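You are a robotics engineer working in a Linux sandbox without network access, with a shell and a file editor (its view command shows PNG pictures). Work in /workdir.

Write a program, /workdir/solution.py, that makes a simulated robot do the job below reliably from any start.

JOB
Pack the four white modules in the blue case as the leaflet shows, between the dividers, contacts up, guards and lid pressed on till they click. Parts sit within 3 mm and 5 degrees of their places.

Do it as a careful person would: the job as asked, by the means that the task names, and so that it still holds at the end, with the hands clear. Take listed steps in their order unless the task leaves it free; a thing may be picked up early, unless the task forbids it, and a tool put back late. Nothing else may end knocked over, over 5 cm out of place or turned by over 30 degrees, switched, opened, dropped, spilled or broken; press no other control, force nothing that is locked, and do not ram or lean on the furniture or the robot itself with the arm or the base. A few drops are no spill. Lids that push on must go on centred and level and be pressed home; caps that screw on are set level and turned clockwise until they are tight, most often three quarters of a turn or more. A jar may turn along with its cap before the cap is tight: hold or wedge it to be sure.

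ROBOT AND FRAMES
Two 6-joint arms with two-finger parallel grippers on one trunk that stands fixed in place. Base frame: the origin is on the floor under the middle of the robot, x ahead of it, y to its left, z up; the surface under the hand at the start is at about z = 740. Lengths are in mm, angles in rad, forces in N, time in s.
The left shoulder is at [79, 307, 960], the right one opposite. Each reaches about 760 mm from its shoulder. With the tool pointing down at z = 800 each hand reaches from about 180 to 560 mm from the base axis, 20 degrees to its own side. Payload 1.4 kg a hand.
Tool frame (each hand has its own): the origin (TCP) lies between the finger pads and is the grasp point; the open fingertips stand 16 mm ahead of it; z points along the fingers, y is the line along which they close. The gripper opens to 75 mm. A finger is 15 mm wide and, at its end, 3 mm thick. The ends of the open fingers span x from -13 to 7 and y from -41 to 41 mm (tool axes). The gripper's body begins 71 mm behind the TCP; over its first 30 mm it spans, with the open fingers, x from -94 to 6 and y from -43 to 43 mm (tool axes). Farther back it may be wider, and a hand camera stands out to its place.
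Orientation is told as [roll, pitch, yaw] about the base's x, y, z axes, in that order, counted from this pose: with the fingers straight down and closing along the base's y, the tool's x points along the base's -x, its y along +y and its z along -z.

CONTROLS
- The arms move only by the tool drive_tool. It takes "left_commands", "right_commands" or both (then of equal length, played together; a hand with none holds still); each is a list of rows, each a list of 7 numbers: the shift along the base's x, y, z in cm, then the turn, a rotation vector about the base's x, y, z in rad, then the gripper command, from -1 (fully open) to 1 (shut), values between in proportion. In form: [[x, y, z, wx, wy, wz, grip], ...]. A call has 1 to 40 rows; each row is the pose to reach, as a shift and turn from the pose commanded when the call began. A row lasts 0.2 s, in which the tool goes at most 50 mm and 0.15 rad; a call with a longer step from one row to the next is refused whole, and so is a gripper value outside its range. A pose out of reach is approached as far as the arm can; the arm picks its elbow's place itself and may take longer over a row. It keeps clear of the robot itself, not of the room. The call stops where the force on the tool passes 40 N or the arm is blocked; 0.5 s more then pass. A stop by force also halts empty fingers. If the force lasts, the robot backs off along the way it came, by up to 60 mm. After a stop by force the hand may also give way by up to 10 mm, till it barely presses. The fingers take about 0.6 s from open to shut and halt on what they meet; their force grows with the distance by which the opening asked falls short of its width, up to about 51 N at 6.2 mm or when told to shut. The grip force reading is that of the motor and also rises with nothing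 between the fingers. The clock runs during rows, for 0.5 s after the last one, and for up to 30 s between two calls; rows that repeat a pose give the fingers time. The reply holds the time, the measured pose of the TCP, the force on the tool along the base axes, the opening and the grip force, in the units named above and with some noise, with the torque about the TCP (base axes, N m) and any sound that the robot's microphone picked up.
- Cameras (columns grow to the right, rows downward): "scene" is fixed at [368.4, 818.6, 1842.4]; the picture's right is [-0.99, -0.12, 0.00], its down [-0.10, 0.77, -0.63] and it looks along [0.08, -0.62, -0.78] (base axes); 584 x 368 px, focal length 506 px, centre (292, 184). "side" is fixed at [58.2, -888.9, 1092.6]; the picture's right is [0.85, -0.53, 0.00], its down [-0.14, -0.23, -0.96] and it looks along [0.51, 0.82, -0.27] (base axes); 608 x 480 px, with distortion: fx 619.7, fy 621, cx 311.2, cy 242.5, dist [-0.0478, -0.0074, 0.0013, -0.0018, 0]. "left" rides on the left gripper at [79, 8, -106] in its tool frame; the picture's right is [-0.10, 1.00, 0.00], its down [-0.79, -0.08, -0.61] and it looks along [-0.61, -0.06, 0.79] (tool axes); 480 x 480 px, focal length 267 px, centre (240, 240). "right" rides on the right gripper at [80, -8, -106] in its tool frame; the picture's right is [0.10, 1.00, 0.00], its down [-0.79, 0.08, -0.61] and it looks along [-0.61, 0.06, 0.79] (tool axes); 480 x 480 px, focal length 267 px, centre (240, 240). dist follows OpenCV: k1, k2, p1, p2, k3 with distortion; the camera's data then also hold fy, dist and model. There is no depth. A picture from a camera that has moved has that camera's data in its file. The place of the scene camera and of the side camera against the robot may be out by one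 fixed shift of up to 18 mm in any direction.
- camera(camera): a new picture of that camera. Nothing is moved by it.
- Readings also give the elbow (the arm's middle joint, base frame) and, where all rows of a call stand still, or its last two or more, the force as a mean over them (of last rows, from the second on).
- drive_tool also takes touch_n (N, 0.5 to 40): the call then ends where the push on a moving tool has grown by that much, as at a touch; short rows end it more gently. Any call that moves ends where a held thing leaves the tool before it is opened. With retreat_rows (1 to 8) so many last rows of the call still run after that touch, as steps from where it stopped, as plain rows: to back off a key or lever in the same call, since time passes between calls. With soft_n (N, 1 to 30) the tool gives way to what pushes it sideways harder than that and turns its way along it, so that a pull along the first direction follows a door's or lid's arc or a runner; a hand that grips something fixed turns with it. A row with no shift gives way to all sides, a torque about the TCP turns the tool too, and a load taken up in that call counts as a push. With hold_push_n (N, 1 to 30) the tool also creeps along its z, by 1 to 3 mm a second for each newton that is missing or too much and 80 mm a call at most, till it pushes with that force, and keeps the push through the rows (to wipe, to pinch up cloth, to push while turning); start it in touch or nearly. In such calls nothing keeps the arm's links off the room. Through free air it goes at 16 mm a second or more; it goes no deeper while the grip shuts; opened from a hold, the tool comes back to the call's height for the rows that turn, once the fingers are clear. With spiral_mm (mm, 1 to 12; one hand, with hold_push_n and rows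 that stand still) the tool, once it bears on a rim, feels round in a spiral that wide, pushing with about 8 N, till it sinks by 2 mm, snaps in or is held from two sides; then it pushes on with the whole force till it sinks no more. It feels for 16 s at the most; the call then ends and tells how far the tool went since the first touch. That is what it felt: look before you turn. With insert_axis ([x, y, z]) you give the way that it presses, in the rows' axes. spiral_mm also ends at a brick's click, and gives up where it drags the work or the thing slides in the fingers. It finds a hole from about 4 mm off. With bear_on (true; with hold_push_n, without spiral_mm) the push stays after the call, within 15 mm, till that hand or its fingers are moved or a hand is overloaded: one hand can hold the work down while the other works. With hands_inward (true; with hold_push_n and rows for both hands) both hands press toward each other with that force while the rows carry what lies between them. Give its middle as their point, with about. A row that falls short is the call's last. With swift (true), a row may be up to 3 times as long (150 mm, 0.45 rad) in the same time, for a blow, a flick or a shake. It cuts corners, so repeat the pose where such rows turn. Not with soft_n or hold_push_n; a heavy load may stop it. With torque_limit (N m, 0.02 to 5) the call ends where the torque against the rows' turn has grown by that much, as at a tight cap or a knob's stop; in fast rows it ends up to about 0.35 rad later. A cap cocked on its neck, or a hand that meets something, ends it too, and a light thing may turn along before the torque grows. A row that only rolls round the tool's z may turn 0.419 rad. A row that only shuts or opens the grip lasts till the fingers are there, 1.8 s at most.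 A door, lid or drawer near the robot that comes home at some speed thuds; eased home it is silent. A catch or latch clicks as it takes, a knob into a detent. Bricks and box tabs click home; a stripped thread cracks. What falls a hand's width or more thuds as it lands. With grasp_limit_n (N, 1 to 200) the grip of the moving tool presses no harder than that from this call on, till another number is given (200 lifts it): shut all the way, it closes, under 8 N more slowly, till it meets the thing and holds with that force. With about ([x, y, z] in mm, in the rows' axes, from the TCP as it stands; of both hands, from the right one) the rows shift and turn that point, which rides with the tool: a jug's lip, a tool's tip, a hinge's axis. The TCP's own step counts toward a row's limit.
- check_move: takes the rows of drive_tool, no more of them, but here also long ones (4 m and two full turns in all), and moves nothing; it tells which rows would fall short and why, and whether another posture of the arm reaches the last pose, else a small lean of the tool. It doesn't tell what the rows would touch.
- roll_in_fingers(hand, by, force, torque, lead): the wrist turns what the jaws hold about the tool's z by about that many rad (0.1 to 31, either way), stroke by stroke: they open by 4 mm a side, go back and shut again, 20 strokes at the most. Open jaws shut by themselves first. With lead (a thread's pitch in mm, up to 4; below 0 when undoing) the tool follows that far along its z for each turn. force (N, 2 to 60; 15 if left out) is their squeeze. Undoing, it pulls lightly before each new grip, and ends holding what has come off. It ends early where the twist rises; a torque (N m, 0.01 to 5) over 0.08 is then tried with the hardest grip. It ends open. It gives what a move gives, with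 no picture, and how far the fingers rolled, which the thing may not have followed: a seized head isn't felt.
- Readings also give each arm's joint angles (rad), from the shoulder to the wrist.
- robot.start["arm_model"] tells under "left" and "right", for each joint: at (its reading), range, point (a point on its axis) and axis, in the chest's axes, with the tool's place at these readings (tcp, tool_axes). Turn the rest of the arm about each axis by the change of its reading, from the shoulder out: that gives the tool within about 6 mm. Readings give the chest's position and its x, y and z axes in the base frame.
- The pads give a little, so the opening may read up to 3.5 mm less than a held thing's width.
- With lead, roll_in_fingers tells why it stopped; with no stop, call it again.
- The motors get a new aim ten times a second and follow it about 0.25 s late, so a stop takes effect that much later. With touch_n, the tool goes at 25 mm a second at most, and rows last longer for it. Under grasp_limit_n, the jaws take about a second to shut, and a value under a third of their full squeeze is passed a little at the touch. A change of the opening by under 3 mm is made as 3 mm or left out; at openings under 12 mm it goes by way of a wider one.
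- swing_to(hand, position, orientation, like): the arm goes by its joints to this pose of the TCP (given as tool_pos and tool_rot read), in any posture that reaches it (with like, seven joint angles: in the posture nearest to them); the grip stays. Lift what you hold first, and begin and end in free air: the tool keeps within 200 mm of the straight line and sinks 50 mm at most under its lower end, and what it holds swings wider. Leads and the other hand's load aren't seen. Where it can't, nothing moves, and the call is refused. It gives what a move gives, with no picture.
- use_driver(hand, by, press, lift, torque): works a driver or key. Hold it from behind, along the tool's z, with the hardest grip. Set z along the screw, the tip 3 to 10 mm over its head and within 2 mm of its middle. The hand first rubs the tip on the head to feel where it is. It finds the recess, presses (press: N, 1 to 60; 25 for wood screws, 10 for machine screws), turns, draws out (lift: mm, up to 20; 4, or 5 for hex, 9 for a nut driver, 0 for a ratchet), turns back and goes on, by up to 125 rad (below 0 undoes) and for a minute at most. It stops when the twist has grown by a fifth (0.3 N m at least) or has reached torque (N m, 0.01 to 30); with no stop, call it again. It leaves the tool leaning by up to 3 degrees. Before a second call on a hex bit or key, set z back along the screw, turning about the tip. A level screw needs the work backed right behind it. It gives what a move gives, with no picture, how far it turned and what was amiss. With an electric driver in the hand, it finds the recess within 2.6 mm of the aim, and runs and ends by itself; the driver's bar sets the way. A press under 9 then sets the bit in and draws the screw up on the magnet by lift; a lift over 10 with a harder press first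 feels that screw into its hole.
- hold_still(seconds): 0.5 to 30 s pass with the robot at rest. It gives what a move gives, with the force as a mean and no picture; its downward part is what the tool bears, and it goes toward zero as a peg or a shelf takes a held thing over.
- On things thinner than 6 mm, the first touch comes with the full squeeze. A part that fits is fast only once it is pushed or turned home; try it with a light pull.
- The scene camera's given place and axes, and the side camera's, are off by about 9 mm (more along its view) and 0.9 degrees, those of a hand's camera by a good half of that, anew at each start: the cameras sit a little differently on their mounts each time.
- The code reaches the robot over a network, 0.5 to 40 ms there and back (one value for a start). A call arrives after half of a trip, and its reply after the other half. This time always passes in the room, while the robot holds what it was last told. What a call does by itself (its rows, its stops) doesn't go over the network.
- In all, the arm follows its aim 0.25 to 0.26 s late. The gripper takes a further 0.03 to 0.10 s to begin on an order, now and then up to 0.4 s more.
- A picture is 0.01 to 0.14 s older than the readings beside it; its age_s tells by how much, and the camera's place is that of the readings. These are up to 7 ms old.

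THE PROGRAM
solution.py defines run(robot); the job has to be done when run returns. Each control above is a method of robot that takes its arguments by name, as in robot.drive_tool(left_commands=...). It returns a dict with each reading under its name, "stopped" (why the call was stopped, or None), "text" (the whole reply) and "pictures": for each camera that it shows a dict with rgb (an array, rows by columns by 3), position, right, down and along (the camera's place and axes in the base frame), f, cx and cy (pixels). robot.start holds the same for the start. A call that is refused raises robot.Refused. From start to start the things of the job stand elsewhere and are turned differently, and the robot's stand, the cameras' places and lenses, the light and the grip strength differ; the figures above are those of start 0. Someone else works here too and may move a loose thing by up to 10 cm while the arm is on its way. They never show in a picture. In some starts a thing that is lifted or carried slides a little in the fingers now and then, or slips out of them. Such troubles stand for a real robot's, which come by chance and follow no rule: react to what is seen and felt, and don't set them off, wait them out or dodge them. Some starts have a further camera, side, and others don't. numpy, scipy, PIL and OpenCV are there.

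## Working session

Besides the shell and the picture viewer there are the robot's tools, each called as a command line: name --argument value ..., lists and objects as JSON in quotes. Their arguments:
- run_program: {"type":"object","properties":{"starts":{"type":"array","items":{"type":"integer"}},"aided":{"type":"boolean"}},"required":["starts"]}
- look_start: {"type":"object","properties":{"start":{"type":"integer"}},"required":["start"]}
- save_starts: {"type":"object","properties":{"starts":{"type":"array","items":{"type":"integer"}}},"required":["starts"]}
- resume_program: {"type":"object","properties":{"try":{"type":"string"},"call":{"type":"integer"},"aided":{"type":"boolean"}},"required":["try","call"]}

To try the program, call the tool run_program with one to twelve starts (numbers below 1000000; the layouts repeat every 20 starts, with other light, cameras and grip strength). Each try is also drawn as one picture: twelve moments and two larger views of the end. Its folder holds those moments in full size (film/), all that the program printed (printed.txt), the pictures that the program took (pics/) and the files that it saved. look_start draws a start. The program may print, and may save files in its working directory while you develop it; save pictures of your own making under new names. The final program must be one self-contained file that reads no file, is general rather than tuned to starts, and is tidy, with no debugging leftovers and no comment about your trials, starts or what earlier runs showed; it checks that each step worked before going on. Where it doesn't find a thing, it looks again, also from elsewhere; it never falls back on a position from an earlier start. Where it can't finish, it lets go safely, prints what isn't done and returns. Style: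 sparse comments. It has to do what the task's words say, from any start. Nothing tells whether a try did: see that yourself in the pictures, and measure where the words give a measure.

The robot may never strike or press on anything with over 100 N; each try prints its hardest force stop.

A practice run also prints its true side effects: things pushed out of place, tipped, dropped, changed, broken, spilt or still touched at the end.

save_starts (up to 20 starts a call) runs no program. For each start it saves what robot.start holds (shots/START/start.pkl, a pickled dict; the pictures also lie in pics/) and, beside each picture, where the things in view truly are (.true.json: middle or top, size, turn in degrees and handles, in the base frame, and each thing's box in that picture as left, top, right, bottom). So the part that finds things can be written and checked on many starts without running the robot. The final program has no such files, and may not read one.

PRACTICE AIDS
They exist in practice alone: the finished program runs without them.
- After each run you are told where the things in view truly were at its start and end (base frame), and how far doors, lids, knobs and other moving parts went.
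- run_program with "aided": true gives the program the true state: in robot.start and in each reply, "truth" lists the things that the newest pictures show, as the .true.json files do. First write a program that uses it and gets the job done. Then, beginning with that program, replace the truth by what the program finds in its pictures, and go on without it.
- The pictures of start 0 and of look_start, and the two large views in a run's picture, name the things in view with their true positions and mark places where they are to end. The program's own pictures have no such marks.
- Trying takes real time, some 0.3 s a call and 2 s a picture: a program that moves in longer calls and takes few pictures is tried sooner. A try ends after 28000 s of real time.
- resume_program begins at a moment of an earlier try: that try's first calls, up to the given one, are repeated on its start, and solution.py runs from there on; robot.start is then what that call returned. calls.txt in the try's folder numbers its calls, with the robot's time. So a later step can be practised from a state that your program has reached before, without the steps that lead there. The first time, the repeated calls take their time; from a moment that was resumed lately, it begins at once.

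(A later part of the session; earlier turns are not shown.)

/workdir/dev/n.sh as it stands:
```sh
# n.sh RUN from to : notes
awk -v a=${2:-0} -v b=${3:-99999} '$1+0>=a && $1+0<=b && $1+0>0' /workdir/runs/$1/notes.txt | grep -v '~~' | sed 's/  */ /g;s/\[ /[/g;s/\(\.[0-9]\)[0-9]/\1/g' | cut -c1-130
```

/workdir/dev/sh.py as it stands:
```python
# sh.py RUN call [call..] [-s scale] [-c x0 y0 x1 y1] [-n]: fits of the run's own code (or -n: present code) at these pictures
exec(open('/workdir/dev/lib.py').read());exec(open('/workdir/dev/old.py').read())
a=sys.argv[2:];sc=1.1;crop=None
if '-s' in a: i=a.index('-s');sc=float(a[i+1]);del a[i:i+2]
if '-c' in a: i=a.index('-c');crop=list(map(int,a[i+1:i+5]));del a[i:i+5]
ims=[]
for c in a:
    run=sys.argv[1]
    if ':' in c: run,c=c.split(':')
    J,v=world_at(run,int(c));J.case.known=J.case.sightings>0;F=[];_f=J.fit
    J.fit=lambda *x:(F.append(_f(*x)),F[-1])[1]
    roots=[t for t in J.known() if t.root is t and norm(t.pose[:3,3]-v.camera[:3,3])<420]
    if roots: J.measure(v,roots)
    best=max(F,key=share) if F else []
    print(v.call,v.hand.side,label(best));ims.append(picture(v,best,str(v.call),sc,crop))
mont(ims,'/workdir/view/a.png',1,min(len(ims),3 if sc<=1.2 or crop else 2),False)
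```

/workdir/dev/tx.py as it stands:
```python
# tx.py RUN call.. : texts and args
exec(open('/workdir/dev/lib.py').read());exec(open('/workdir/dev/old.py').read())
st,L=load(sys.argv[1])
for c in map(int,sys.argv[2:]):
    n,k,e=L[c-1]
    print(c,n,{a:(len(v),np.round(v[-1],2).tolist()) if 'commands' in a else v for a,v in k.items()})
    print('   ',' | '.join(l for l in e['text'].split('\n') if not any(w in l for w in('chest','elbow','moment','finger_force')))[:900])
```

```bash
cd /workdir && sh dev/n.sh 031_start167 770 900 | head -70; sh dev/n.sh 031_start168 150 400 | head -80
```

```text
772 pick error [-1.8 -0.5 3.6 -0.0 0.0 -0.0] 0.7
774 watch [0.5 -0.5 2.5 0.3 1.2 -0.2]
777 hover [4.8 3.3 43.1 1.0 -10.7 -4.4]
782 near [1.5 -1.0 40.8 -12.4 1.0 6.6]
790 aligned [1.3 -0.7 36.5 -11.7 8.1 4.1]
793 in False [2.4 -1.2 35.8 -11.1 4.3 2.4]
798 near [3.9 -1.6 44.5 -22.5 -22.6 5.4]
807 near [5.1 -3.5 41.8 -32.3 -26.8 5.5]
813 near [2.6 -1.4 42.8 -27.7 -19.0 -0.8 ]
815 aligned [1.0 -0.3 36.2 -19.0 -6.1 -0.7]
818 in False [1.5 -0.9 35.9 -20.6 -8.5 -0.6]
823 near [4.5 -1.7 45.0 -27.6 -32.3 4.6]
840 aligned [2.0 -1.0 39.0 -23.0 -15.7 3.5]
844 in False [2.0 -0.7 35.4 -18.9 -14.1 1.8]
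849 near [2.7 -1.7 39.8 -17.6 -9.9 6.8]
855 aligned [0.7 -0.7 36.4 -13.8 2.1 3.3]
859 in False [0.7 -0.0 36.1 -9.9 3.7 1.6]
859 MISHAP the lid does not go in
862 hover [2.2 2.9 49.4 4.3 0.3 3.8]
867 near [3.4 -1.7 42.0 -17.8 -23.7 5.6]
874 aligned [0.8 -0.6 36.8 -11.1 -7.9 3.5]
878 in False [0.8 -0.6 35.2 -7.4 -7.0 3.2]
883 near [1.5 -0.0 38.7 -4.5 -7.2 3.8]
892 aligned [1.1 -0.9 36.2 -5.6 -3.0 3.7]
896 in False [1.2 -0.5 35.8 -3.4 -2.2 3.8]
152 seated True [0.7 -0.1 0.8 4.6 0.7 -2.2]
152 PACK long divider left [581.2 193.0 748.3] [-0.2 -0.1 3.1]
165 pick error [-0.3 1.5 -1.1 -0.0 -0. -0. ] 0.9
176 hover [1.9 0.0 58.4 21.3 -1.2 5.9]
181 near [-2.9 -2.5 51. -9.7 20.6 0.3]
189 aligned [-0.5 -0.3 45.3 -0.7 15.0 2.0]
193 in True [-0.1 0.9 35.9 10.1 7.1 1.7]
196 down 0.0 [-0.7 -0.3 0.2 3.3 7.0 -0.3 ]
197 push 5 [-0.9 -0.0 -1.4 3.3 7.1 -1.1]
197 pushed 0 [-0.9 -0.0 -1.4 3.3 7.1 -1.1]
202 seated True [0.0 -0.1 0.8 3.3 0.2 0.1]
202 PACK cross divider left [536.3 192.1 748.4] [0. 0. 0.]
212 pick error [0.7 -0.1 0.3 -0. -0. -0. ] 0.9
222 hover [-0.6 0.8 65.6 -0.7 2.8 3.1]
225 near [1.4 -1.3 48.8 -8.8 -3.2 3.2]
228 aligned [1.0 -0.9 46.5 -7.3 -1.4 3.2]
234 in True [-0.6 0.9 36.2 5.1 6.7 3.0]
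237 near [0.5 0.2 25.8 -6.3 -6.5 3.5]
242 aligned [0.8 -0.9 26.0 -12.3 -9.0 3.5]
248 in True [-0.2 0.9 13.3 1.7 8.2 3.1]
253 down 0.0 [-0.0 1.1 2.6 -0.4 4.1 3.2]
254 push 5 [0.1 1.0 3.4 -1.4 2.8 3.2]
255 push 10 [-0.2 1.3 2.5 -0.0 4.4 3.2]
256 push 15 [-0.5 1.6 1.6 1.4 6.2 3.2]
259 pressed [-0.3 1. 5.5 -0.8 1.6 1.3]
265 near [0.7 -0.0 45.8 -7.3 1.0 3.0]
272 aligned [0.7 -0.6 44.8 -11.8 3.6 4.4]
279 in True [-0.5 0.1 35.5 -0.4 15.3 4.1]
284 near [0.9 -0.0 26.3 -12.3 -4.9 4.5]
288 aligned [0.9 -0.6 25.6 -15.4 -3.5 3.4]
293 in True [-0.2 0.7 18.7 -6.9 2.9 1.1]
298 down 0.0 [-0.3 0.8 2.8 -4.9 5.2 1.1]
299 push 5 [-0.0 0.6 3.5 -6.1 3.9 1.1]
300 push 10 [-0.3 0.8 3.0 -5.2 4.9 1.1]
301 push 15 [-0.5 1.0 2. -4.5 5.6 1.1]
304 pressed [-0.4 0.5 5.5 -6.6 4.8 -1.2]
310 near [1.8 -1.1 48.7 -15.5 -3.5 2.7]
316 aligned [0.2 -0.8 44.8 -15.7 7.2 4.4 ]
322 in True [-0.4 -0.4 37.0 -9.4 8.1 3.8]
326 near [0.9 -0.3 27.4 -12.1 -1.0 4.3]
340 aligned [1.4 -0.9 26.1 -18.9 -0.8 1.7]
345 in True [-0.5 0.3 16.8 -9.0 13.4 -1.0]
350 down 0.0 [-1.3 0.4 2.8 -9.4 12.9 -2.3]
351 push 5 [-0.9 0.0 3.9 -11.2 10.8 -2.3]
352 push 10 [-1.1 0.1 3.4 -10.5 11.6 -2.3]
353 push 15 [-1.2 0.3 2.2 -10.4 11.7 -2.3]
356 pressed [-0.9 0.3 5.9 -10.7 3.5 -2.4]
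358 MISHAP the cross divider does not go home
361 hover [2.1 1.9 65.2 1.5 2.5 2.5]
368 near [1.4 0.0 48.1 -5.3 -6.1 0.0]
377 aligned [1.2 -0.5 46.9 -9.9 -3.7 1.3]
381 in True [-0.6 0.3 38.9 0.0 7.9 0.9]
385 near [0.6 0.0 26.6 -7.6 -5.5 0.6]
394 aligned [0.8 -0.3 25.2 -11.6 -5.5 1.5]
399 in True [-0.4 0.4 17.4 -3.5 0.6 0.1]
```

```bash
cd /workdir && for r in 031_start160 031_start162 031_start164 029_start151; do echo == $r; sh dev/n.sh $r | awk '/PACK lid/{p=1} p' | head -20; done; cat dev/jl.py; python3 dev/jl.py 031_start167 786 795; sh dev/n.sh 031_start167 700 775
```

```text
== 031_start160
707 PACK lid right [523.6 -411.7 740. ] [0. 0. 0.]
718 pick error [-0.5 -0.3 1.1 0. -0. -0. ] 1.1
720 watch [0.5 -0.4 2.3 0.6 1.3 -0.2]
723 hover [1.1 0.4 46.4 14.3 4.5 4.1]
730 near [2.0 -1.5 42.6 -15.9 -22.3 -1.5]
736 aligned [1.2 -0.9 36.9 -17.5 -21.2 -0.6 ]
740 in True [-1.3 2.1 26.4 3.4 -4.0 -4.9]
743 near [0.9 -0.0 14.2 -2.3 -11.2 -3.5]
747 aligned [1.0 -0.0 13.4 -8.0 -17.2 -3.5]
753 in True [0.3 1.2 3.6 -0.0 -11.6 0.5]
757 down 0.0 [1.1 1.1 0.5 1.0 -13.5 0.6]
758 push 5 [1.4 1.2 0.6 0.8 -13.7 1.4]
759 push 10 [1.5 1.8 -0.2 2.4 -15.0 1.4]
760 push 15 [1.9 1.8 -1.7 0.8 -18.1 1.4]
761 TEXT heard: snap
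761 push 20 [2.0 2.7 -4. 2.7 -19.1 2.2]
761 pushed 1 [2.0 2.7 -4. 2.7 -19.1 2.2]
766 seated True [0.1 0.1 1.1 5.9 -4.9 -0.8]
770 real 1260.8 cpu 135.0
== 031_start162
640 PACK lid right [524.1 -311.0 740. ] [0. 0. 0.]
652 pick error [-0.1 -1.0 0.0 0. 0.0 -0. ] 1.2
654 watch [0.4 -0.6 2.5 0.3 1.1 -0.3]
657 hover [2.1 3.5 45.6 15.4 -2.2 1.4]
665 near [1.8 -1.5 39.1 -16.6 -13.9 1.0]
670 aligned [1.0 -0.2 35.6 -9.9 -9.4 1.0]
674 in True [-1.6 1.8 24.4 10.7 6.0 0.2]
678 near [2.1 -0.3 14.5 -1.6 -14.1 -2.6]
683 aligned [1.4 -0.6 14.0 -3.5 -11.6 -2.6]
688 in True [0.0 0.3 5.5 5.0 -1.4 -4.7]
692 down 0.0 [0.6 1.4 0.3 4.0 -2.5 -1.9]
693 push 5 [0.7 1.5 0.5 3.8 -2.7 -1.4]
694 push 10 [0.7 1.5 0.0 3.7 -2.8 -1.4]
695 TEXT heard: snap
695 push 15 [0.9 1.3 -1.5 2.4 -4.3 -1.4]
695 pushed 1 [0.9 1.3 -1.5 2.4 -4.3 -1.4]
700 seated True [0.2 0.3 1.2 4.1 2.0 -5.9]
704 real 1157.7 cpu 127.5
== 031_start164
660 PACK lid right [528.5 -256.7 740. ] [0. 0. 0.]
671 pick error [-0.1 -0.7 0.2 0. -0. -0. ] 1.1
673 watch [0.2 -0.3 2.4 0.3 0.9 0.5]
676 hover [3.9 2.8 47.4 7.2 -5.0 6.4]
682 near [1.8 -2.4 41.7 -19.2 -10.7 3.4 ]
683 aligned [0.5 -1.2 36.4 -10.3 -1.7 3.4 ]
688 in False [0.2 -1.0 34.4 -4.5 -1.1 3.4]
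692 near [1.5 -0.2 36.8 1.9 -6.7 1.8]
693 aligned [0.9 -0.8 36.8 -0.1 -4.4 1.6]
697 in False [0.3 -0.8 33.8 7.5 -1.4 -0.4 ]
701 near [2.5 -2.0 41.2 -8.8 -22.2 -0.3]
708 aligned [0.6 -0.2 36.3 0.9 -12.4 -0.5]
711 in True [-1.4 1.0 28.1 16.0 -0.5 -1.6]
714 near [1.2 0.6 12.4 4.5 -9.2 -1.0]
723 aligned [0.9 -0.0 11.6 -1.1 -10.4 -1.0]
726 in True [-0.1 1.0 3.2 5.7 -2.4 -0.1]
730 down 0.0 [0.8 0.6 0.3 3.9 -4.2 0.9]
731 push 5 [0.9 0.5 0.7 3.4 -4.8 0.9]
732 push 10 [0.6 0.8 0.3 4.3 -3.8 1. ]
733 TEXT heard: snap
== 029_start151
680 PACK lid right [473.0 -484.5 739.9] [0. 0. 0.]
692 pick error [-0.3 0.1 -0.3 -0. -0.0 -0. ] 1.3
695 hover [0.7 1.1 48.9 11.3 -1.1 -2.4]
700 near [3.2 -1.1 39. -8.8 -19.9 -0.5]
706 aligned [0.2 -0.0 35.0 -2.5 -5.1 -0.7]
709 in True [-1.5 1.9 28.3 7.6 6.5 0.1 ]
712 near [1.1 -0.2 15.3 -4.9 -11.5 0.3]
723 aligned [1.1 -0.7 13.7 -6.2 -10.3 0.1 ]
727 in True [-0.6 2.9 5.5 12.8 -1.2 -8.8]
732 down 0.0 [0.8 3.1 1.2 14.9 -5.9 -8.5]
733 push 5 [0.7 3.2 1.5 15.3 -5.4 -8.5]
734 push 10 [1.0 3.6 1.3 17.0 -6.6 -8.5]
735 push 15 [0.9 3.8 0.9 17.9 -5.9 -8.5]
736 TEXT heard: snap
736 push 20 [0.9 3.8 -0.2 18.2 -5.5 -8.5]
736 pushed 1 [0.9 3.8 -0.2 18.2 -5.5 -8.5]
741 seated True [0.2 0.1 1.0 2.3 -2.1 -1.8]
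745 real 1410.4 cpu 122.4
# jl.py RUN a b : joint log from the raw record (no replay)
exec(open('/workdir/dev/lib.py').read());exec(open('/workdir/dev/old.py').read())
st,L=load(sys.argv[1]);a,b=int(sys.argv[2]),int(sys.argv[3])
class R: start=st
F=Filter();H={s:Arm(R,s,F) for s in('left','right')};f=lambda v:' '.join('%4.0f'%x for x in v)
for c,(n,k,e) in enumerate(L[:b],1):
    if n=='camera': continue
    else:
        h=H[k.get('hand') or list(k)[0].split('_')[0]];q=h.q;t=h.pose;w=str(len(list(k.values())[0]))
        for x in H.values(): x.read(e)
    if c>=a: print(c,h.side[0],w.ljust(3),'dq',f((h.q-q)*1e3),'| d',h.pose[:3,3]-t[:3,3],*(['F',np.array(e[h.side+'_force']).round(),h.width] if n!='camera' else []))
print('q',h.q.round(2))
786 r 3   dq    0    2    0   -8   -1   -0 | d [ 0.7  0.8 -1.2] F [-1. -2. -4.] 15.7
787 r 3   dq   -0    5    2   -2    0    0 | d [-0.2 -0.2 -2.3] F [-2. -2. -2.] 15.7
788 r 3   dq   -0    3    0    0   -2   -0 | d [-0.2 -0.3 -1.4] F [-2. -3. -1.] 15.7
789 r 3   dq   -2   -0   -2    2    0   -0 | d [0.2 0.2 0.2] F [-1.  0. -3.] 15.7
790 r 3   dq    2    0   -0    7   -0    0 | d [-1.  -1.1  0.4] F [-1. -1. -3.] 15.7
791 r 3   dq   -0    2    2   -7   -2   -0 | d [ 0.4  0.7 -1. ] F [-2. -4.  0.] 15.7
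794 r 4   dq   -5  -10   26  -23  -15   -5 | d [-1.9  0.7 -3.4] F [ 4.  4. -3.] 15.7
795 r 3   dq    2  -31    0   -5   -0   -0 | d [ 2.5  2.7 11.6] F [-2. -3. -2.] 15.7
q [ 0.8  0.8  1.2  1.2  1.7 -0.6]
704 in True [-0.0 -0.9 2.6 9.9 13.5 0.2]
706 down 0.8 [0.3 -0.5 0.6 12.4 10.2 0.5]
707 push 5 [-0.1 -0.9 0.0 12.5 10.2 0.5]
708 push 10 [-0.1 -0.9 -0.7 13.1 9.5 0.5]
709 TEXT heard: snap
709 push 15 [0.5 -1.6 -2.4 14.8 7.3 -1.5]
709 pushed 1 [0.5 -1.6 -2.4 14.8 7.3 -1.5]
714 seated True [0.3 -0.1 1.0 -1.7 0.9 -2.4 ]
714 PACK guard left [430.6 234.8 739.4] [0. -0.2 0. ]
726 pick error [-2.8 -0.8 1.1 -0. 0. 0. ] 1.9
729 hover [0.9 -1.8 32.6 0.8 8.3 5.9]
734 near [1.5 0.0 14.7 7.2 3.1 -3.8]
736 aligned [1.5 0.5 14.0 10.7 6.4 -4.0]
740 in True [0.4 -0.2 5.0 2.3 16.1 -1.9]
745 down 0.6 [0.2 -0.5 -0.2 9.9 9.1 -1.8]
746 push 5 [0.3 -0.3 0.2 10.8 8.3 -1.8]
747 push 10 [0.1 -0.6 -0.7 10.8 8.3 -1.8]
748 TEXT heard: snap
748 push 15 [-0.3 -1.2 -2.1 9.1 9.9 -1.8]
748 pushed 1 [-0.3 -1.2 -2.1 9.1 9.9 -1.8]
753 seated True [0.3 -0.1 1.1 -1.0 2.4 -0.1 ]
753 PACK lid right [558.9 -461.8 739.5] [0. 0.1 0. ]
772 pick error [-1.8 -0.5 3.6 -0.0 0.0 -0.0] 0.7
774 watch [0.5 -0.5 2.5 0.3 1.2 -0.2]
```

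```bash
cd /workdir && python3 dev/sh.py 031_start167 792 793 858 859 -s 1.3
```

```text
792 right li157/193 ra97/115
793 left ca325/339 lo3/5 lo2/2 mo6/7 mo3/3 mo13/13 gu50/50 gu29/29 li314/327 ra104/110
858 right li161/192 ra95/114
859 left ca334/342 lo3/6 lo2/2 mo3/5 mo4/4 mo9/9 gu27/27 gu19/19 li318/331 ra101/102
```

View /workdir/view/a.png

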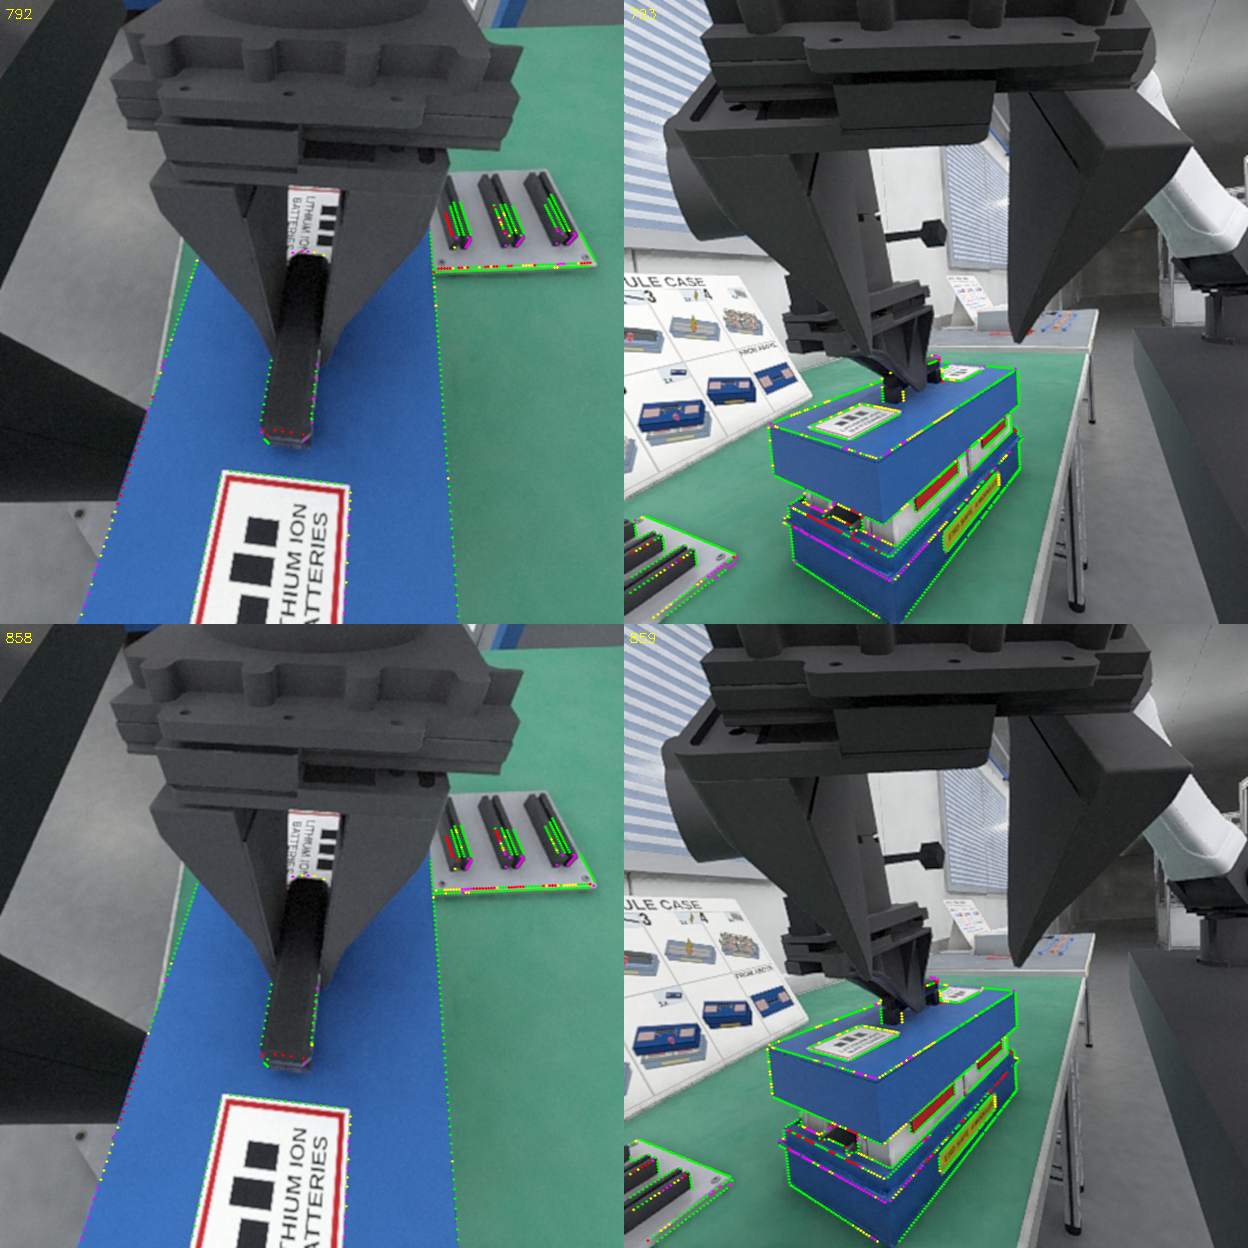

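```bash
cd /workdir && cat dev/cmd.py; python3 dev/cmd.py 031_start167 778 792; echo; python3 dev/cmd.py 031_start167 851 858;echo; python3 dev/cmd.py 031_start164 683 712
```

```text
# cmd.py RUN a b : commanded joint offsets (command - measured before) per row, mrad
exec(open('/workdir/dev/lib.py').read());exec(open('/workdir/dev/old.py').read())
st,L=load(sys.argv[1]);a,b=int(sys.argv[2]),int(sys.argv[3])
class R: start=st
F=Filter();H={s:Arm(R,s,F) for s in('left','right')};f=lambda v:' '.join('%4.0f'%x for x in v)
C={}
for c,(n,k,e) in enumerate(L[:b],1):
    if n=='camera': continue
    side=k.get('hand') or list(k)[0].split('_')[0];h=H[side];q=h.q
    if n=='swing_to': C[side]=pose(k['position'],Rotation.from_euler('xyz',k['orientation']).as_matrix()@DOWN);rows=[C[side]]
    else:
        o=C[side];rows=[pose(o[:3,3]+10*np.array(r[:3]),turn(r[3:6])@o[:3,:3]) for r in k[side+'_commands']];C[side]=rows[-1]
    for x in H.values(): x.read(e)
    if c>=a: print(c,side[0],' | '.join(f((h.linkage.solve(r,-.3)-q)*1e3) for r in rows[-2:]),'=> dq',f((h.q-q)*1e3))
778 r  -13  -41   34  -34   25  -21 |  -13  -41   34  -34   25  -21 => dq   -7   -1   20  -35    4  -12
779 r    1  -10   -6   64   58    2 |    1  -10   -6   20   23    2 => dq    2    2   -7   16   12   -0
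780 r   -0  -11    1   48   46    2 |   -0  -11    1   11   11    2 => dq    2   -0   -0    7    7   -0
783 r    1  -10   -6  -29    4   25 |    1  -10   -6    4    4    9 => dq    1   -0   -0  -26   -2    7
784 r    1   -9   -6   69    6    2 |    1   -9   -6   28    6    2 => dq    1    0    1   14    1   -2
785 r   -1  -10   -7   57   42    3 |   -1  -10   -7   16    8    3 => dq   -0    0    0    8    3   -0
786 r    1   11   -6    7    4    2 |    1   16   -6    7    4    2 => dq    0    2    0   -8   -1   -0
787 r    1   18   -6   15    5    2 |    1   22   -6   15    5    2 => dq   -0    5    2   -2    0    0
788 r    1   18   -8   17    5    2 |    1   20   -8   17    5    2 => dq   -0    3    0    0   -2   -0
789 r    1  -10   -6   55    4    2 |    1  -10   -6   14    4    2 => dq   -2   -0   -2    2    0   -0
790 r    3   -9   -4   60    4    2 |    3   -9   -4   14    4    2 => dq    2    0   -0    7   -0    0
791 r    1   17   -6    7    4    2 |    1   28   -6    7    4    2 => dq   -0    2    2   -7   -2   -0

851 r    0  -13   -7   56   47    4 |    0  -13   -7   13    7    4 => dq   -1   -0   -0    3    3   -0
852 r    1    8   -7   10    4    2 |    1   13   -7   10    4    2 => dq    1    2    2   -3   -0    0
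853 r    0   14   -9   14    4    2 |    0   18   -9   14    4    2 => dq   -0    2   -0   -0    0   -0
854 r    0   19   -9   14    4    2 |    0   22   -9   14    4    2 => dq   -1    7    0   -1   -2   -0
855 r    1  -13   -7   55    4    2 |    1  -13   -7   13    4    2 => dq   -2   -1   -2    5   -0    0
856 r    1   14   -7   10    4    2 |    1   25   -7   10    4    2 => dq    3    3    0    0   -1    0
857 r   -2   24   -7   10    5    2 |   -2   25   -7   10    5    2 => dq   -1    2   -2    0   -2   -0

683 r   -3   20   -6    3   -3   -5 |   -3   26   -6    3   -3   -5 => dq    1   14   -0    0   -0    0
684 r   -3   24   -6    3   -3   -5 |   -3   34   -6    3   -3   -5 => dq    2    2    2   -4    0    0
685 r   -5   34   -8    7   -3   -5 |   -5   37   -8    7   -3   -5 => dq   -1    4   -4    4   -3    0
686 r   -4   35   -4    3   -0   -5 |   -4   37   -4    3   -0   -5 => dq   -2    1   -0   -0   -2   -0
689 r   -3  -53  -22   18  -18   10 |   -3  -53  -22   18  -18   10 => dq   -2   -3  -10   10  -16    0
690 r   -3   -9   -6    3   51   -5 |   -3   -9   -6    3    8   -5 => dq   -0    2   -0   -0   11    0
693 r   -3   -9   -6    3   42   -5 |   -3   -9   -6    3    1   -5 => dq   -0    0   -0   -1    3   -0
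694 r   -3   24   -6    3   -3   -5 |   -3   35   -6    3   -3   -5 => dq    0    7    0    0   -1    0
695 r   -3   32   -6    3   -1   -5 |   -3   37   -6    3   -1   -5 => dq   -1    1   -2    1   -4   -0
698 r    5  -66   27  -21   16   10 |    5  -66   27  -21   16   10 => dq    2  -14   17  -14   -0    1
699 r   -3  -87   -5    3   -3   -5 |   -3  -20   -5    3   -3   -5 => dq   -2  -14   -0   -1   -2   -0
702 r   -3  -11   -5   31   -3   -5 |   -3  -11   -5    6   -3   -5 => dq   -0   -0    0    7    0   -0
703 r   -3  -11   -6   -7   -3   -5 |   -3  -11   -6    1   -3   -5 => dq    0    0   -0   -0   -0   -0
704 r   -3  -11   -5  -10   -3   -5 |   -3  -11   -5    1   -3   -5 => dq    0    0    0   -7   -0    0
705 r   -3  -11   -6   27   -3   -5 |   -3  -11   -6    6   -3   -5 => dq   -0    0    0    1    0   -0
706 r   -3  -12   -6   28   -3   -5 |   -3  -12   -6    6   -3   -5 => dq   -0    0    0    0   -0    0
707 r   -3  -12   -6   30   -3   -5 |   -3  -12   -6    6   -3   -5 => dq   -0   -0    2    2    0   -0
708 r   -3   18   -5    3   -3   -5 |   -3   23   -5    3   -3   -5 => dq    0   11    1   -1   -0    0
709 r   -3   22   -5    3   -3   -5 |   -3   33   -5    3   -3   -5 => dq    0   20   -0   -0   -1    0
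712 r    8  -55   70  -85   22   11 |    8  -55   70  -85   22   11 => dq    6   -7   65  -80    3    2
```

```bash
cd /workdir && sh dev/n.sh 031_start168 1 150 | grep -v "near\|aligned" | head -40;  sh dev/n.sh 031_start168 400 1800 | grep -E "PACK|pressed|pushed|seated|MISHAP|miss|DROP|ASIDE|SLIDE|RAKE" | head -90
```

```text
18 miss 18 r mo426/430 0.7
26 SLIDE right [[565.7 -102.4 1.3] [461.3 -53.7 1.4] [357. -5. 1.5]] [guard guard]
26 ASIDE guard left [369.3 112.8] [361. 390.] [0. 0. 0.]
38 pick error [-0.3 -0.2 -0.7 -0. 0. 0. ] 1.7
47 SLIDE right [[564.1 -99.5 1.3] [460.5 -52.2 1.4] [357. -5. 1.5]] [guard]
47 ASIDE guard right [427.5 -39.6] [361. -570.] [0. 0. 0.]
59 pick error [1.7 -0.2 2.0 -0. 0.0 0. ] 1.0
69 SLIDE right [[562.6 -101.1 1.3] [459.8 -53.0 1.4] [357. -5. 1.5]] []
81 pick error [0.6 0.4 1.0 -0. 0. -0. ] 0.9
87 PACK long divider left [625.8 194.5 748.2 ] [-0.2 -0.3 3.0]
104 pick error [-0.0 1.2 -0.2 -0.0 0. -0. ] 0.8
115 watch [0.3 -0.8 2.7 0.3 1.1 -0.9]
118 hover [0.0 1.3 50.6 29.3 -0.7 1.1 ]
141 in True [-0.2 0.5 37.9 5.5 -5.7 -3.4]
146 down 0.0 [-1.0 -0.1 0.1 -1. 2.7 -3.3 ]
147 push 5 [-1.6 0.2 -0.2 0.7 5.1 -2.9]
147 pushed 0 [-1.6 0.2 -0.2 0.7 5.1 -2.9]
410 pressed [-0.5 0.5 5.3 -2.9 -4.9 -1.8]
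456 pressed [-0.6 0.8 5.3 -6.3 -2.5 0.1]
492 pressed [-0.7 0.8 5.0 -8.7 6.5 2.1]
494 MISHAP the cross divider does not go home
548 pressed [-0.6 1.0 5.4 -8.6 4.9 -5.9]
613 pressed [-0.5 0.9 6.8 -12.3 9.1 -1.9]
656 pressed [-0.8 0.8 6.8 -11.7 10.8 0.1]
658 MISHAP the cross divider does not go home
708 pressed [-0.7 0.8 6.8 -12.9 7.6 -0.7]
767 pressed [-0.6 0.8 6.6 -9. 9.6 0.4]
810 pressed [-0.8 0.8 6.1 -9.1 5.7 -1.0]
812 MISHAP the cross divider does not go home
865 pressed [-0.7 0.9 6.4 -6.0 9.2 -0.6]
904 pressed [-0.9 0.9 6.5 -9.2 14.7 -4.4]
946 pressed [-0.7 1.0 6.4 -3.7 8.5 -1.0]
948 MISHAP the cross divider does not go home
994 pressed [-0.8 0.8 6.5 -3.7 9.0 -0.6]
1029 pressed [-0.5 1.1 6.2 -2.6 11.5 0.7]
1079 pressed [-0.6 1.0 6.3 -6. 8.1 -1.6]
1081 MISHAP the cross divider does not go home
1128 pressed [-1.0 1.0 6.6 -5.7 19.0 -3.5]
1175 pressed [-0.7 0.6 6.7 -5.5 9.5 -0.6]
1224 pressed [-0.5 0.8 6.7 -4.4 10.8 0.4]
1226 MISHAP the cross divider does not go home
1272 pressed [-0.6 1.1 6.6 -1.0 9.3 0.9]
1313 pushed 0 [0.3 1.0 0.3 8.9 -0.3 -2.1]
1318 seated True [-0.1 0.7 0.6 -2.7 -1.0 -1.9]
1318 PACK module right [399.3 -247.2 740.0] [0. 0. 0.]
1333 MISHAP the right arm did not get to its aim
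1335 DROPPED module [400.3 -247.3 788.8]
1341 PACK module right [399.4 -246.7 740. ] [0. 0. 0.]
1390 pushed 0 [0.4 1.0 -0.7 -1.8 -1.5 4.3]
1395 seated True [-0.4 0.2 -0.4 -8.1 2.4 2.2]
1395 PACK module right [401.9 -333.4 740.0] [0. -0.1 0. ]
1430 pushed 0 [-1.6 1.5 -1.1 5.1 5.5 7.1]
1435 seated True [-0.4 0.3 -0.3 -6.9 -4.3 10.5]
1435 PACK module right [443.6 -389.5 740. ] [0. 0. 0.]
1469 pushed 0 [-0.4 1.3 -0.5 2.3 2.6 0.2]
1474 seated True [-0.7 0.3 0.1 -12.2 -5.5 1.6]
1474 PACK module right [414.2 -454.8 740.0] [0. 0. 0.]
1508 pushed 0 [-0.1 1.2 -0.0 -1.1 3.9 2.5]
1513 seated True [-0.6 0.3 -0.0 -8.9 -2.5 8.5]
1513 PACK guard left [361.7 390.7 740.0] [0. 0. 0.]
1571 pushed 1 [-0.8 -0.9 -0.8 -8.9 3.1 0.8]
1576 seated True [-0.8 -0.2 1.3 -2.2 -0.5 0.6]
1576 PACK guard right [360.7 -569.2 740. ] [0. 0. 0.]
1595 miss 1594 r ca39/41 
1608 miss 1607 r ca41/43 
1614 pushed 1 [0.3 1.5 -1.1 3.4 -1.8 1.3]
1619 seated True [0.3 0.3 1.4 1.5 7.8 -1.2]
1619 PACK guard left [414.7 195.3 739.2] [0. 0. 0.]
1660 pushed 1 [0.7 -1.1 -3.2 -9.7 4.3 -1.9]
1665 seated True [0.0 -0.0 1.2 -1.8 -4.3 1.2]
1665 PACK guard left [447.3 295.8 739.4] [0. 0. 0.]
1714 pushed 1 [0.8 -1.1 -2.2 -12.0 3.2 -2.0]
1719 seated True [0.0 -0.2 1.2 -4.2 1.5 -1.2 ]
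1719 MISHAP there is no way to bring the case within reach
1719 MISHAP there is no way to bring the case within reach
1721 MISHAP there is no way to bring the case within reach
1723 MISHAP there is no way to bring the case within reach
1725 MISHAP there is no way to bring the case within reach
1727 MISHAP there is no way to bring the case within reach
1729 MISHAP there is no way to bring the case within reach
1731 MISHAP there is no way to bring the case within reach
1733 MISHAP there is no way to bring the case within reach
1735 MISHAP there is no way to bring the case within reach
```

```bash
cd /workdir && for d in runs/029_* runs/031_*; do r=${d##*/}; echo $r; sh dev/n.sh $r | awk '/PACK cross/{p=1} /PACK module/{p=0} p' | grep -E "PACK|pick e|down|pressed|pushed|seated" | head -7 | tr '\n' ';' | cut -c1-420; echo; done; python3 dev/sh.py 031_start168 258 259 -s 2.6 -c 90 120 390 360
```

```text
029_start145
208 PACK cross divider left [552.5 127.3 748.5] [-0. -0.0 3.1];220 pick error [0.8 -0.5 -0.6 0. -0. -0. ] 0.9;252 down 0.0 [0.4 -1.1 0.1 -9.2 -8.1 4.1];253 pushed 0 [0.2 -1.8 -0.7 -12.5 -7.3 4.1];258 seated True [-0.6 0.0 0.3 -0.9 -1.8 3.6];

029_start149
212 PACK cross divider left [494.1 7.4 748.5] [0.1 -0.1 -0.0];224 pick error [-0.3 -0.7 -1.0 0. -0. -0. ] 0.9;274 down 0.0 [-1.0 0.8 0.0 5.0 6.3 -1.4];275 pushed 0 [-1.1 0.9 0.0 5.2 6.5 -1.4];280 seated True [-0.3 0.3 1.0 0.4 -3.4 -2.2];

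029_start151
266 PACK cross divider right [448.0 -5.8 748.4] [-0. -0.1 3.1];282 pick error [-0.0 0.3 1.1 0. 0. -0. ] 0.9;337 down 0.0 [-0.4 -0.3 0.2 -8.5 -5.3 -0.7];338 pushed 0 [-0.4 -0.3 0.2 -8.5 -5.3 -0.7];343 seated True [-0.2 0.0 0.7 -0.6 -0.3 -0.1];

029_start156

031_start160
217 PACK cross divider left [548.3 166.9 748.7] [0. 0. 3.1];241 pick error [0.1 -0.1 0.2 0.0 0. -0. ] 0.9;321 down 0.0 [0.2 -2.0 0.4 -0.0 7.3 -0.9];324 pushed 0 [-0.4 -2.0 -0.6 2.9 14.3 -0.9];329 seated True [-0.2 -0.6 0.3 0.7 -0.1 -4.1];

031_start161
195 PACK cross divider left [549.9 192.5 748.8] [0. 0. 3.1];205 pick error [0.4 0.8 0.2 -0. -0. 0. ] 0.9;242 down 0.0 [-1.1 -0.9 2.5 -9.5 1.8 1.2];248 pressed [1.0 -0.9 4.7 -11.5 -16.8 1.1];248 pushed 0 [1.0 -0.9 4.7 -11.5 -16.8 1.1];253 seated True [-0.3 -0.5 0.6 2.3 0.0 -0.1];

031_start162
225 PACK cross divider left [553.5 225.7 748.8] [0. 0. 3.1];242 pick error [0.6 -0.8 -1.7 0. 0. 0. ] 0.9;295 down 0.0 [-0.9 -0.1 0.5 -0.9 4.0 0.1];296 pushed 0 [-1.1 0.0 0.7 -0.5 4.5 0.1];301 seated True [-0.1 -0.0 0.4 -6.3 0.6 -0.6];

031_start163

031_start164
213 PACK cross divider left [550.4 235.9 748.2] [0. 0. 3.1];226 pick error [-0.3 0.5 0.4 0. -0. -0. ] 1.0;276 down 0.0 [-0.5 -1.1 4.1 -5.9 8.1 2.9];282 pressed [0.6 -0.5 4.8 -3.7 -6.5 1.8 ];282 pushed 0 [0.6 -0.5 4.8 -3.7 -6.5 1.8 ];287 seated True [0. -0.1 0.5 -1.3 -0.2 0.8];

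031_start167
305 PACK cross divider left [495.7 123.8 748.8] [0. 0. 0.];317 pick error [-0.1 0.7 -0.3 -0. -0. -0. ] 1.0;385 down 0.0 [0.1 0.1 1.3 -3.5 2.1 0.3];388 pushed 0 [0.0 0.7 0.6 -1.0 2.3 0.3];393 seated True [0.6 0.2 0.8 0.5 0.6 -0.9 ];

031_start168
202 PACK cross divider left [536.3 192.1 748.4] [0. 0. 0.];212 pick error [0.7 -0.1 0.3 -0. -0. -0. ] 0.9;253 down 0.0 [-0.0 1.1 2.6 -0.4 4.1 3.2];259 pressed [-0.3 1. 5.5 -0.8 1.6 1.3];298 down 0.0 [-0.3 0.8 2.8 -4.9 5.2 1.1];304 pressed [-0.4 0.5 5.5 -6.6 4.8 -1.2];350 down 0.0 [-1.3 0.4 2.8 -9.4 12.9 -2.3];

031_start176

258 left ca332/359 lo69/69 lo39/39 ra70/73 cr29/31 gu7/7
259 right ca236/252 lo45/46 lo48/53 cr54/56
```

View /workdir/view/a.png

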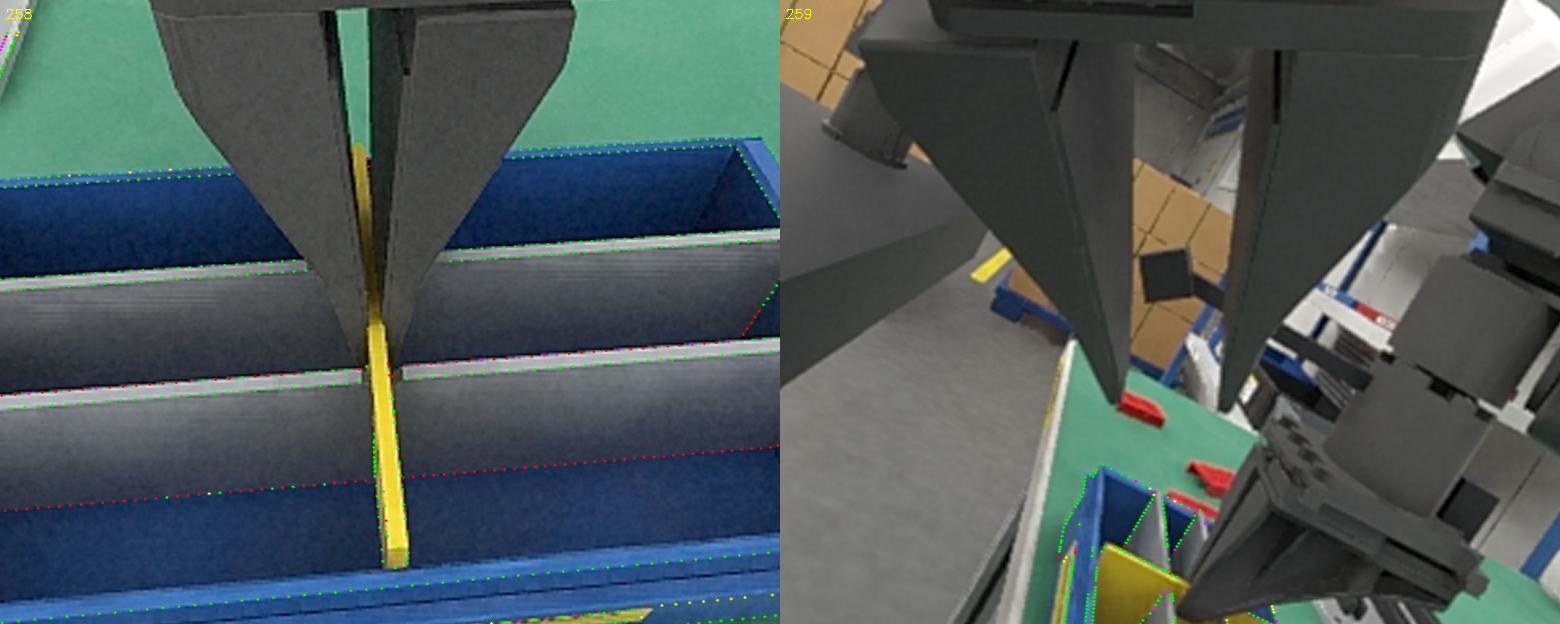

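```bash
cd /workdir; python3 dev/jl.py 031_start163 150 160; python3 dev/tx.py 031_start163 157 | cut -c1-400; python3 dev/jl.py 031_start168 1329 1335; python3 dev/jl.py 031_start161 579 586; grep -h "left the tool" runs/0[2-3]*/notes.txt | wc -l; grep "DROPPED" runs/0*/notes.txt | cut -c1-120
```

```text
150 l 3   dq   -1    6    1   -1   -2   -0 | d [-0.3  0.5 -2.6] F [-2.  3.  0.] 2.2
151 l 3   dq    0    5   -1    3    2   -0 | d [-0.4  0.6 -2. ] F [ 1.  0. -1.] 2.2
152 l 3   dq   -0    1    2    1   -0    0 | d [-0.3  0.4 -0.5] F [ 2. -2. -1.] 2.2
153 l 3   dq    1    2    6   -5   -2    0 | d [-0.6  0.8 -2. ] F [-3.  4.  1.] 2.2
154 l 3   dq   -1   12   -0   -2    2    0 | d [-0.6  0.8 -5.2] F [-2.  4. -0.] 2.2
157 l 4   dq   -1    4   52  -64    0   -0 | d [  0.2  -0.2 -15.2] F [1. 0. 1.] 0.0
158 l 5   dq   -1  -32  -52   76    1   -0 | d [ 0.5 -0.3 27. ] F [ 1. -0. -3.] 0.0
159 l 4   dq    1    2    1   -1   -1    0 | d [-0.   0.1 -0.2] F [0. 0. 0.] 0.0
160 r 5   dq   -4   15 -105  105   -0    1 | d [ 0.1  0.1 23.4] F [-1. -0. -2.] 19.6
q [ 0.6 -0.7  2.4  0.7  1.3 -0.9]
157 drive_tool {'left_commands': (4, [-0.1, 0.12, -1.71, -0.01, -0.01, -0.0, 1.0])}
    time_s: 277.5 | left_tool_pos: [358.0, -31.4, 821.2] | left_tool_rot: [0.075, 0.102, -1.557] | left_force: [0.6, 0.3, 0.9] | left_gripper_width: 0.0 | left_joint angles: [0.941, 0.993, 0.0, 1.014, 1.175, 1.691, -0.618] | right_tool_pos: [260.6, -162.2, 953.3] | right_tool_rot: [-0.48, -0.571, 1.754] | right_force: [0.7, 1.1, 0.7] | right_gripper_width: 19.6 | right_joint angles: [0.552, -0.663
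1329 r 3   dq   -0   -2   -0    2    0    0 | d [0.1 0.  0.2] F [ 2. -0. -0.] 56.5
1330 r 2   dq   -1    0    0   -2   -0   -0 | d [ 0.  -0.4 -0. ] F [ 2.  2. -0.] 31.7
1331 r 2   dq   -0    0    0    0   -0    0 | d [ 0. -0. -0.] F [ 1.  0. -0.] 31.7
1332 l 22  dq -1005 -918  758  201   30 -958 | d [-99.6 380.5 120.1] F [ 2. -0.  1.] 19.1
1333 r 40  dq   -0  -82  -87  168    2    2 | d [ 1.5  0.1 48.9] F [-0.  0. -1.] 5.4
1334 l 5   dq    7    4 -107   90   -5    3 | d [ 4.9  0.5 25.6] F [-1.  0. -1.] 19.1
1335 l 4   dq   -2   -0    1   -0    1   -0 | d [-0.1 -0.  -0.1] F [0. 0. 0.] 19.1
q [-0.2 -0.1  1.9  1.3  1.6 -0.2]
579 l 3   dq    0   -1   -0   -0   -0    0 | d [ 0. -0. -0.] F [-2.  0.  0.] 62.0
580 l 2   dq   -0   -0   -0   -0    0   -0 | d [ 0. -0. -0.] F [-1. -0.  0.] 37.8
581 l 2   dq   -0   -0   -0   -0    0   -0 | d [ 0. -0. -0.] F [-1.  0.  0.] 37.8
582 l 39  dq  626  343 -1042  719 -157 -1181 | d [ -42.6 -272.3   92. ] F [ 5. -5.  0.] 37.8
583 l 35  dq -1068 -1245 1410  -58  146  541 | d [-158.8  424.6  110.6] F [ 3. -1.  0.] 37.6
584 r 19  dq 1012 -332  610 -1098   24  263 | d [ 20.5 253.3 -49.8] F [2. 2. 0.] 48.8
q [ 0.8 -0.5  2.6  0.1  1.6  0. ]
20
runs/019_start40/notes.txt:421 DROPPED module [ 444.03 -362.67  788.27]
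runs/019_start47/notes.txt:83 DROPPED guard [477.43 373.86 796.28]
runs/019_start49/notes.txt:533 DROPPED guard [493.88 242.84 833.25]
runs/019_start52/notes.txt:55 DROPPED guard [417.54  57.69 827.17]
runs/019_start58/notes.txt:148 DROPPED long divider [708.58 152.57 849.37]
runs/020_start19/notes.txt:55 DROPPED guard [479.89 409.35 741.95]
runs/020_start58/notes.txt:159 DROPPED long divider [601.4  168.7  765.12]
runs/021_start58/notes.txt:66 DROPPED long divider [657.22 167.54 773.3 ]
runs/022_start61/notes.txt:81 DROPPED long divider [673.44 187.   917.59]
runs/022_start62/notes.txt:43 DROPPED long divider [619.24 226.62 907.67]
runs/022_start65/notes.txt:69 DROPPED long divider [656.69 126.67 880.71]
runs/022_start76/notes.txt:81 DROPPED long divider [660.79 167.03 864.3 ]
runs/022_start78/notes.txt:83 DROPPED long divider [659.88 173.02 850.85]
runs/022_start79/notes.txt:65 DROPPED long divider [708.04 164.94 812.01]
runs/029_start149/notes.txt:338 DROPPED module [ 314.8  -506.19  789.92]
runs/029_start156/notes.txt:101 DROPPED long divider [684.32 152.63 789.49]
runs/031_start163/notes.txt:157 DROPPED long divider [360.01  -3.82 767.09]
runs/031_start168/notes.txt:1335 DROPPED module [ 400.37 -247.32  788.83]
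```

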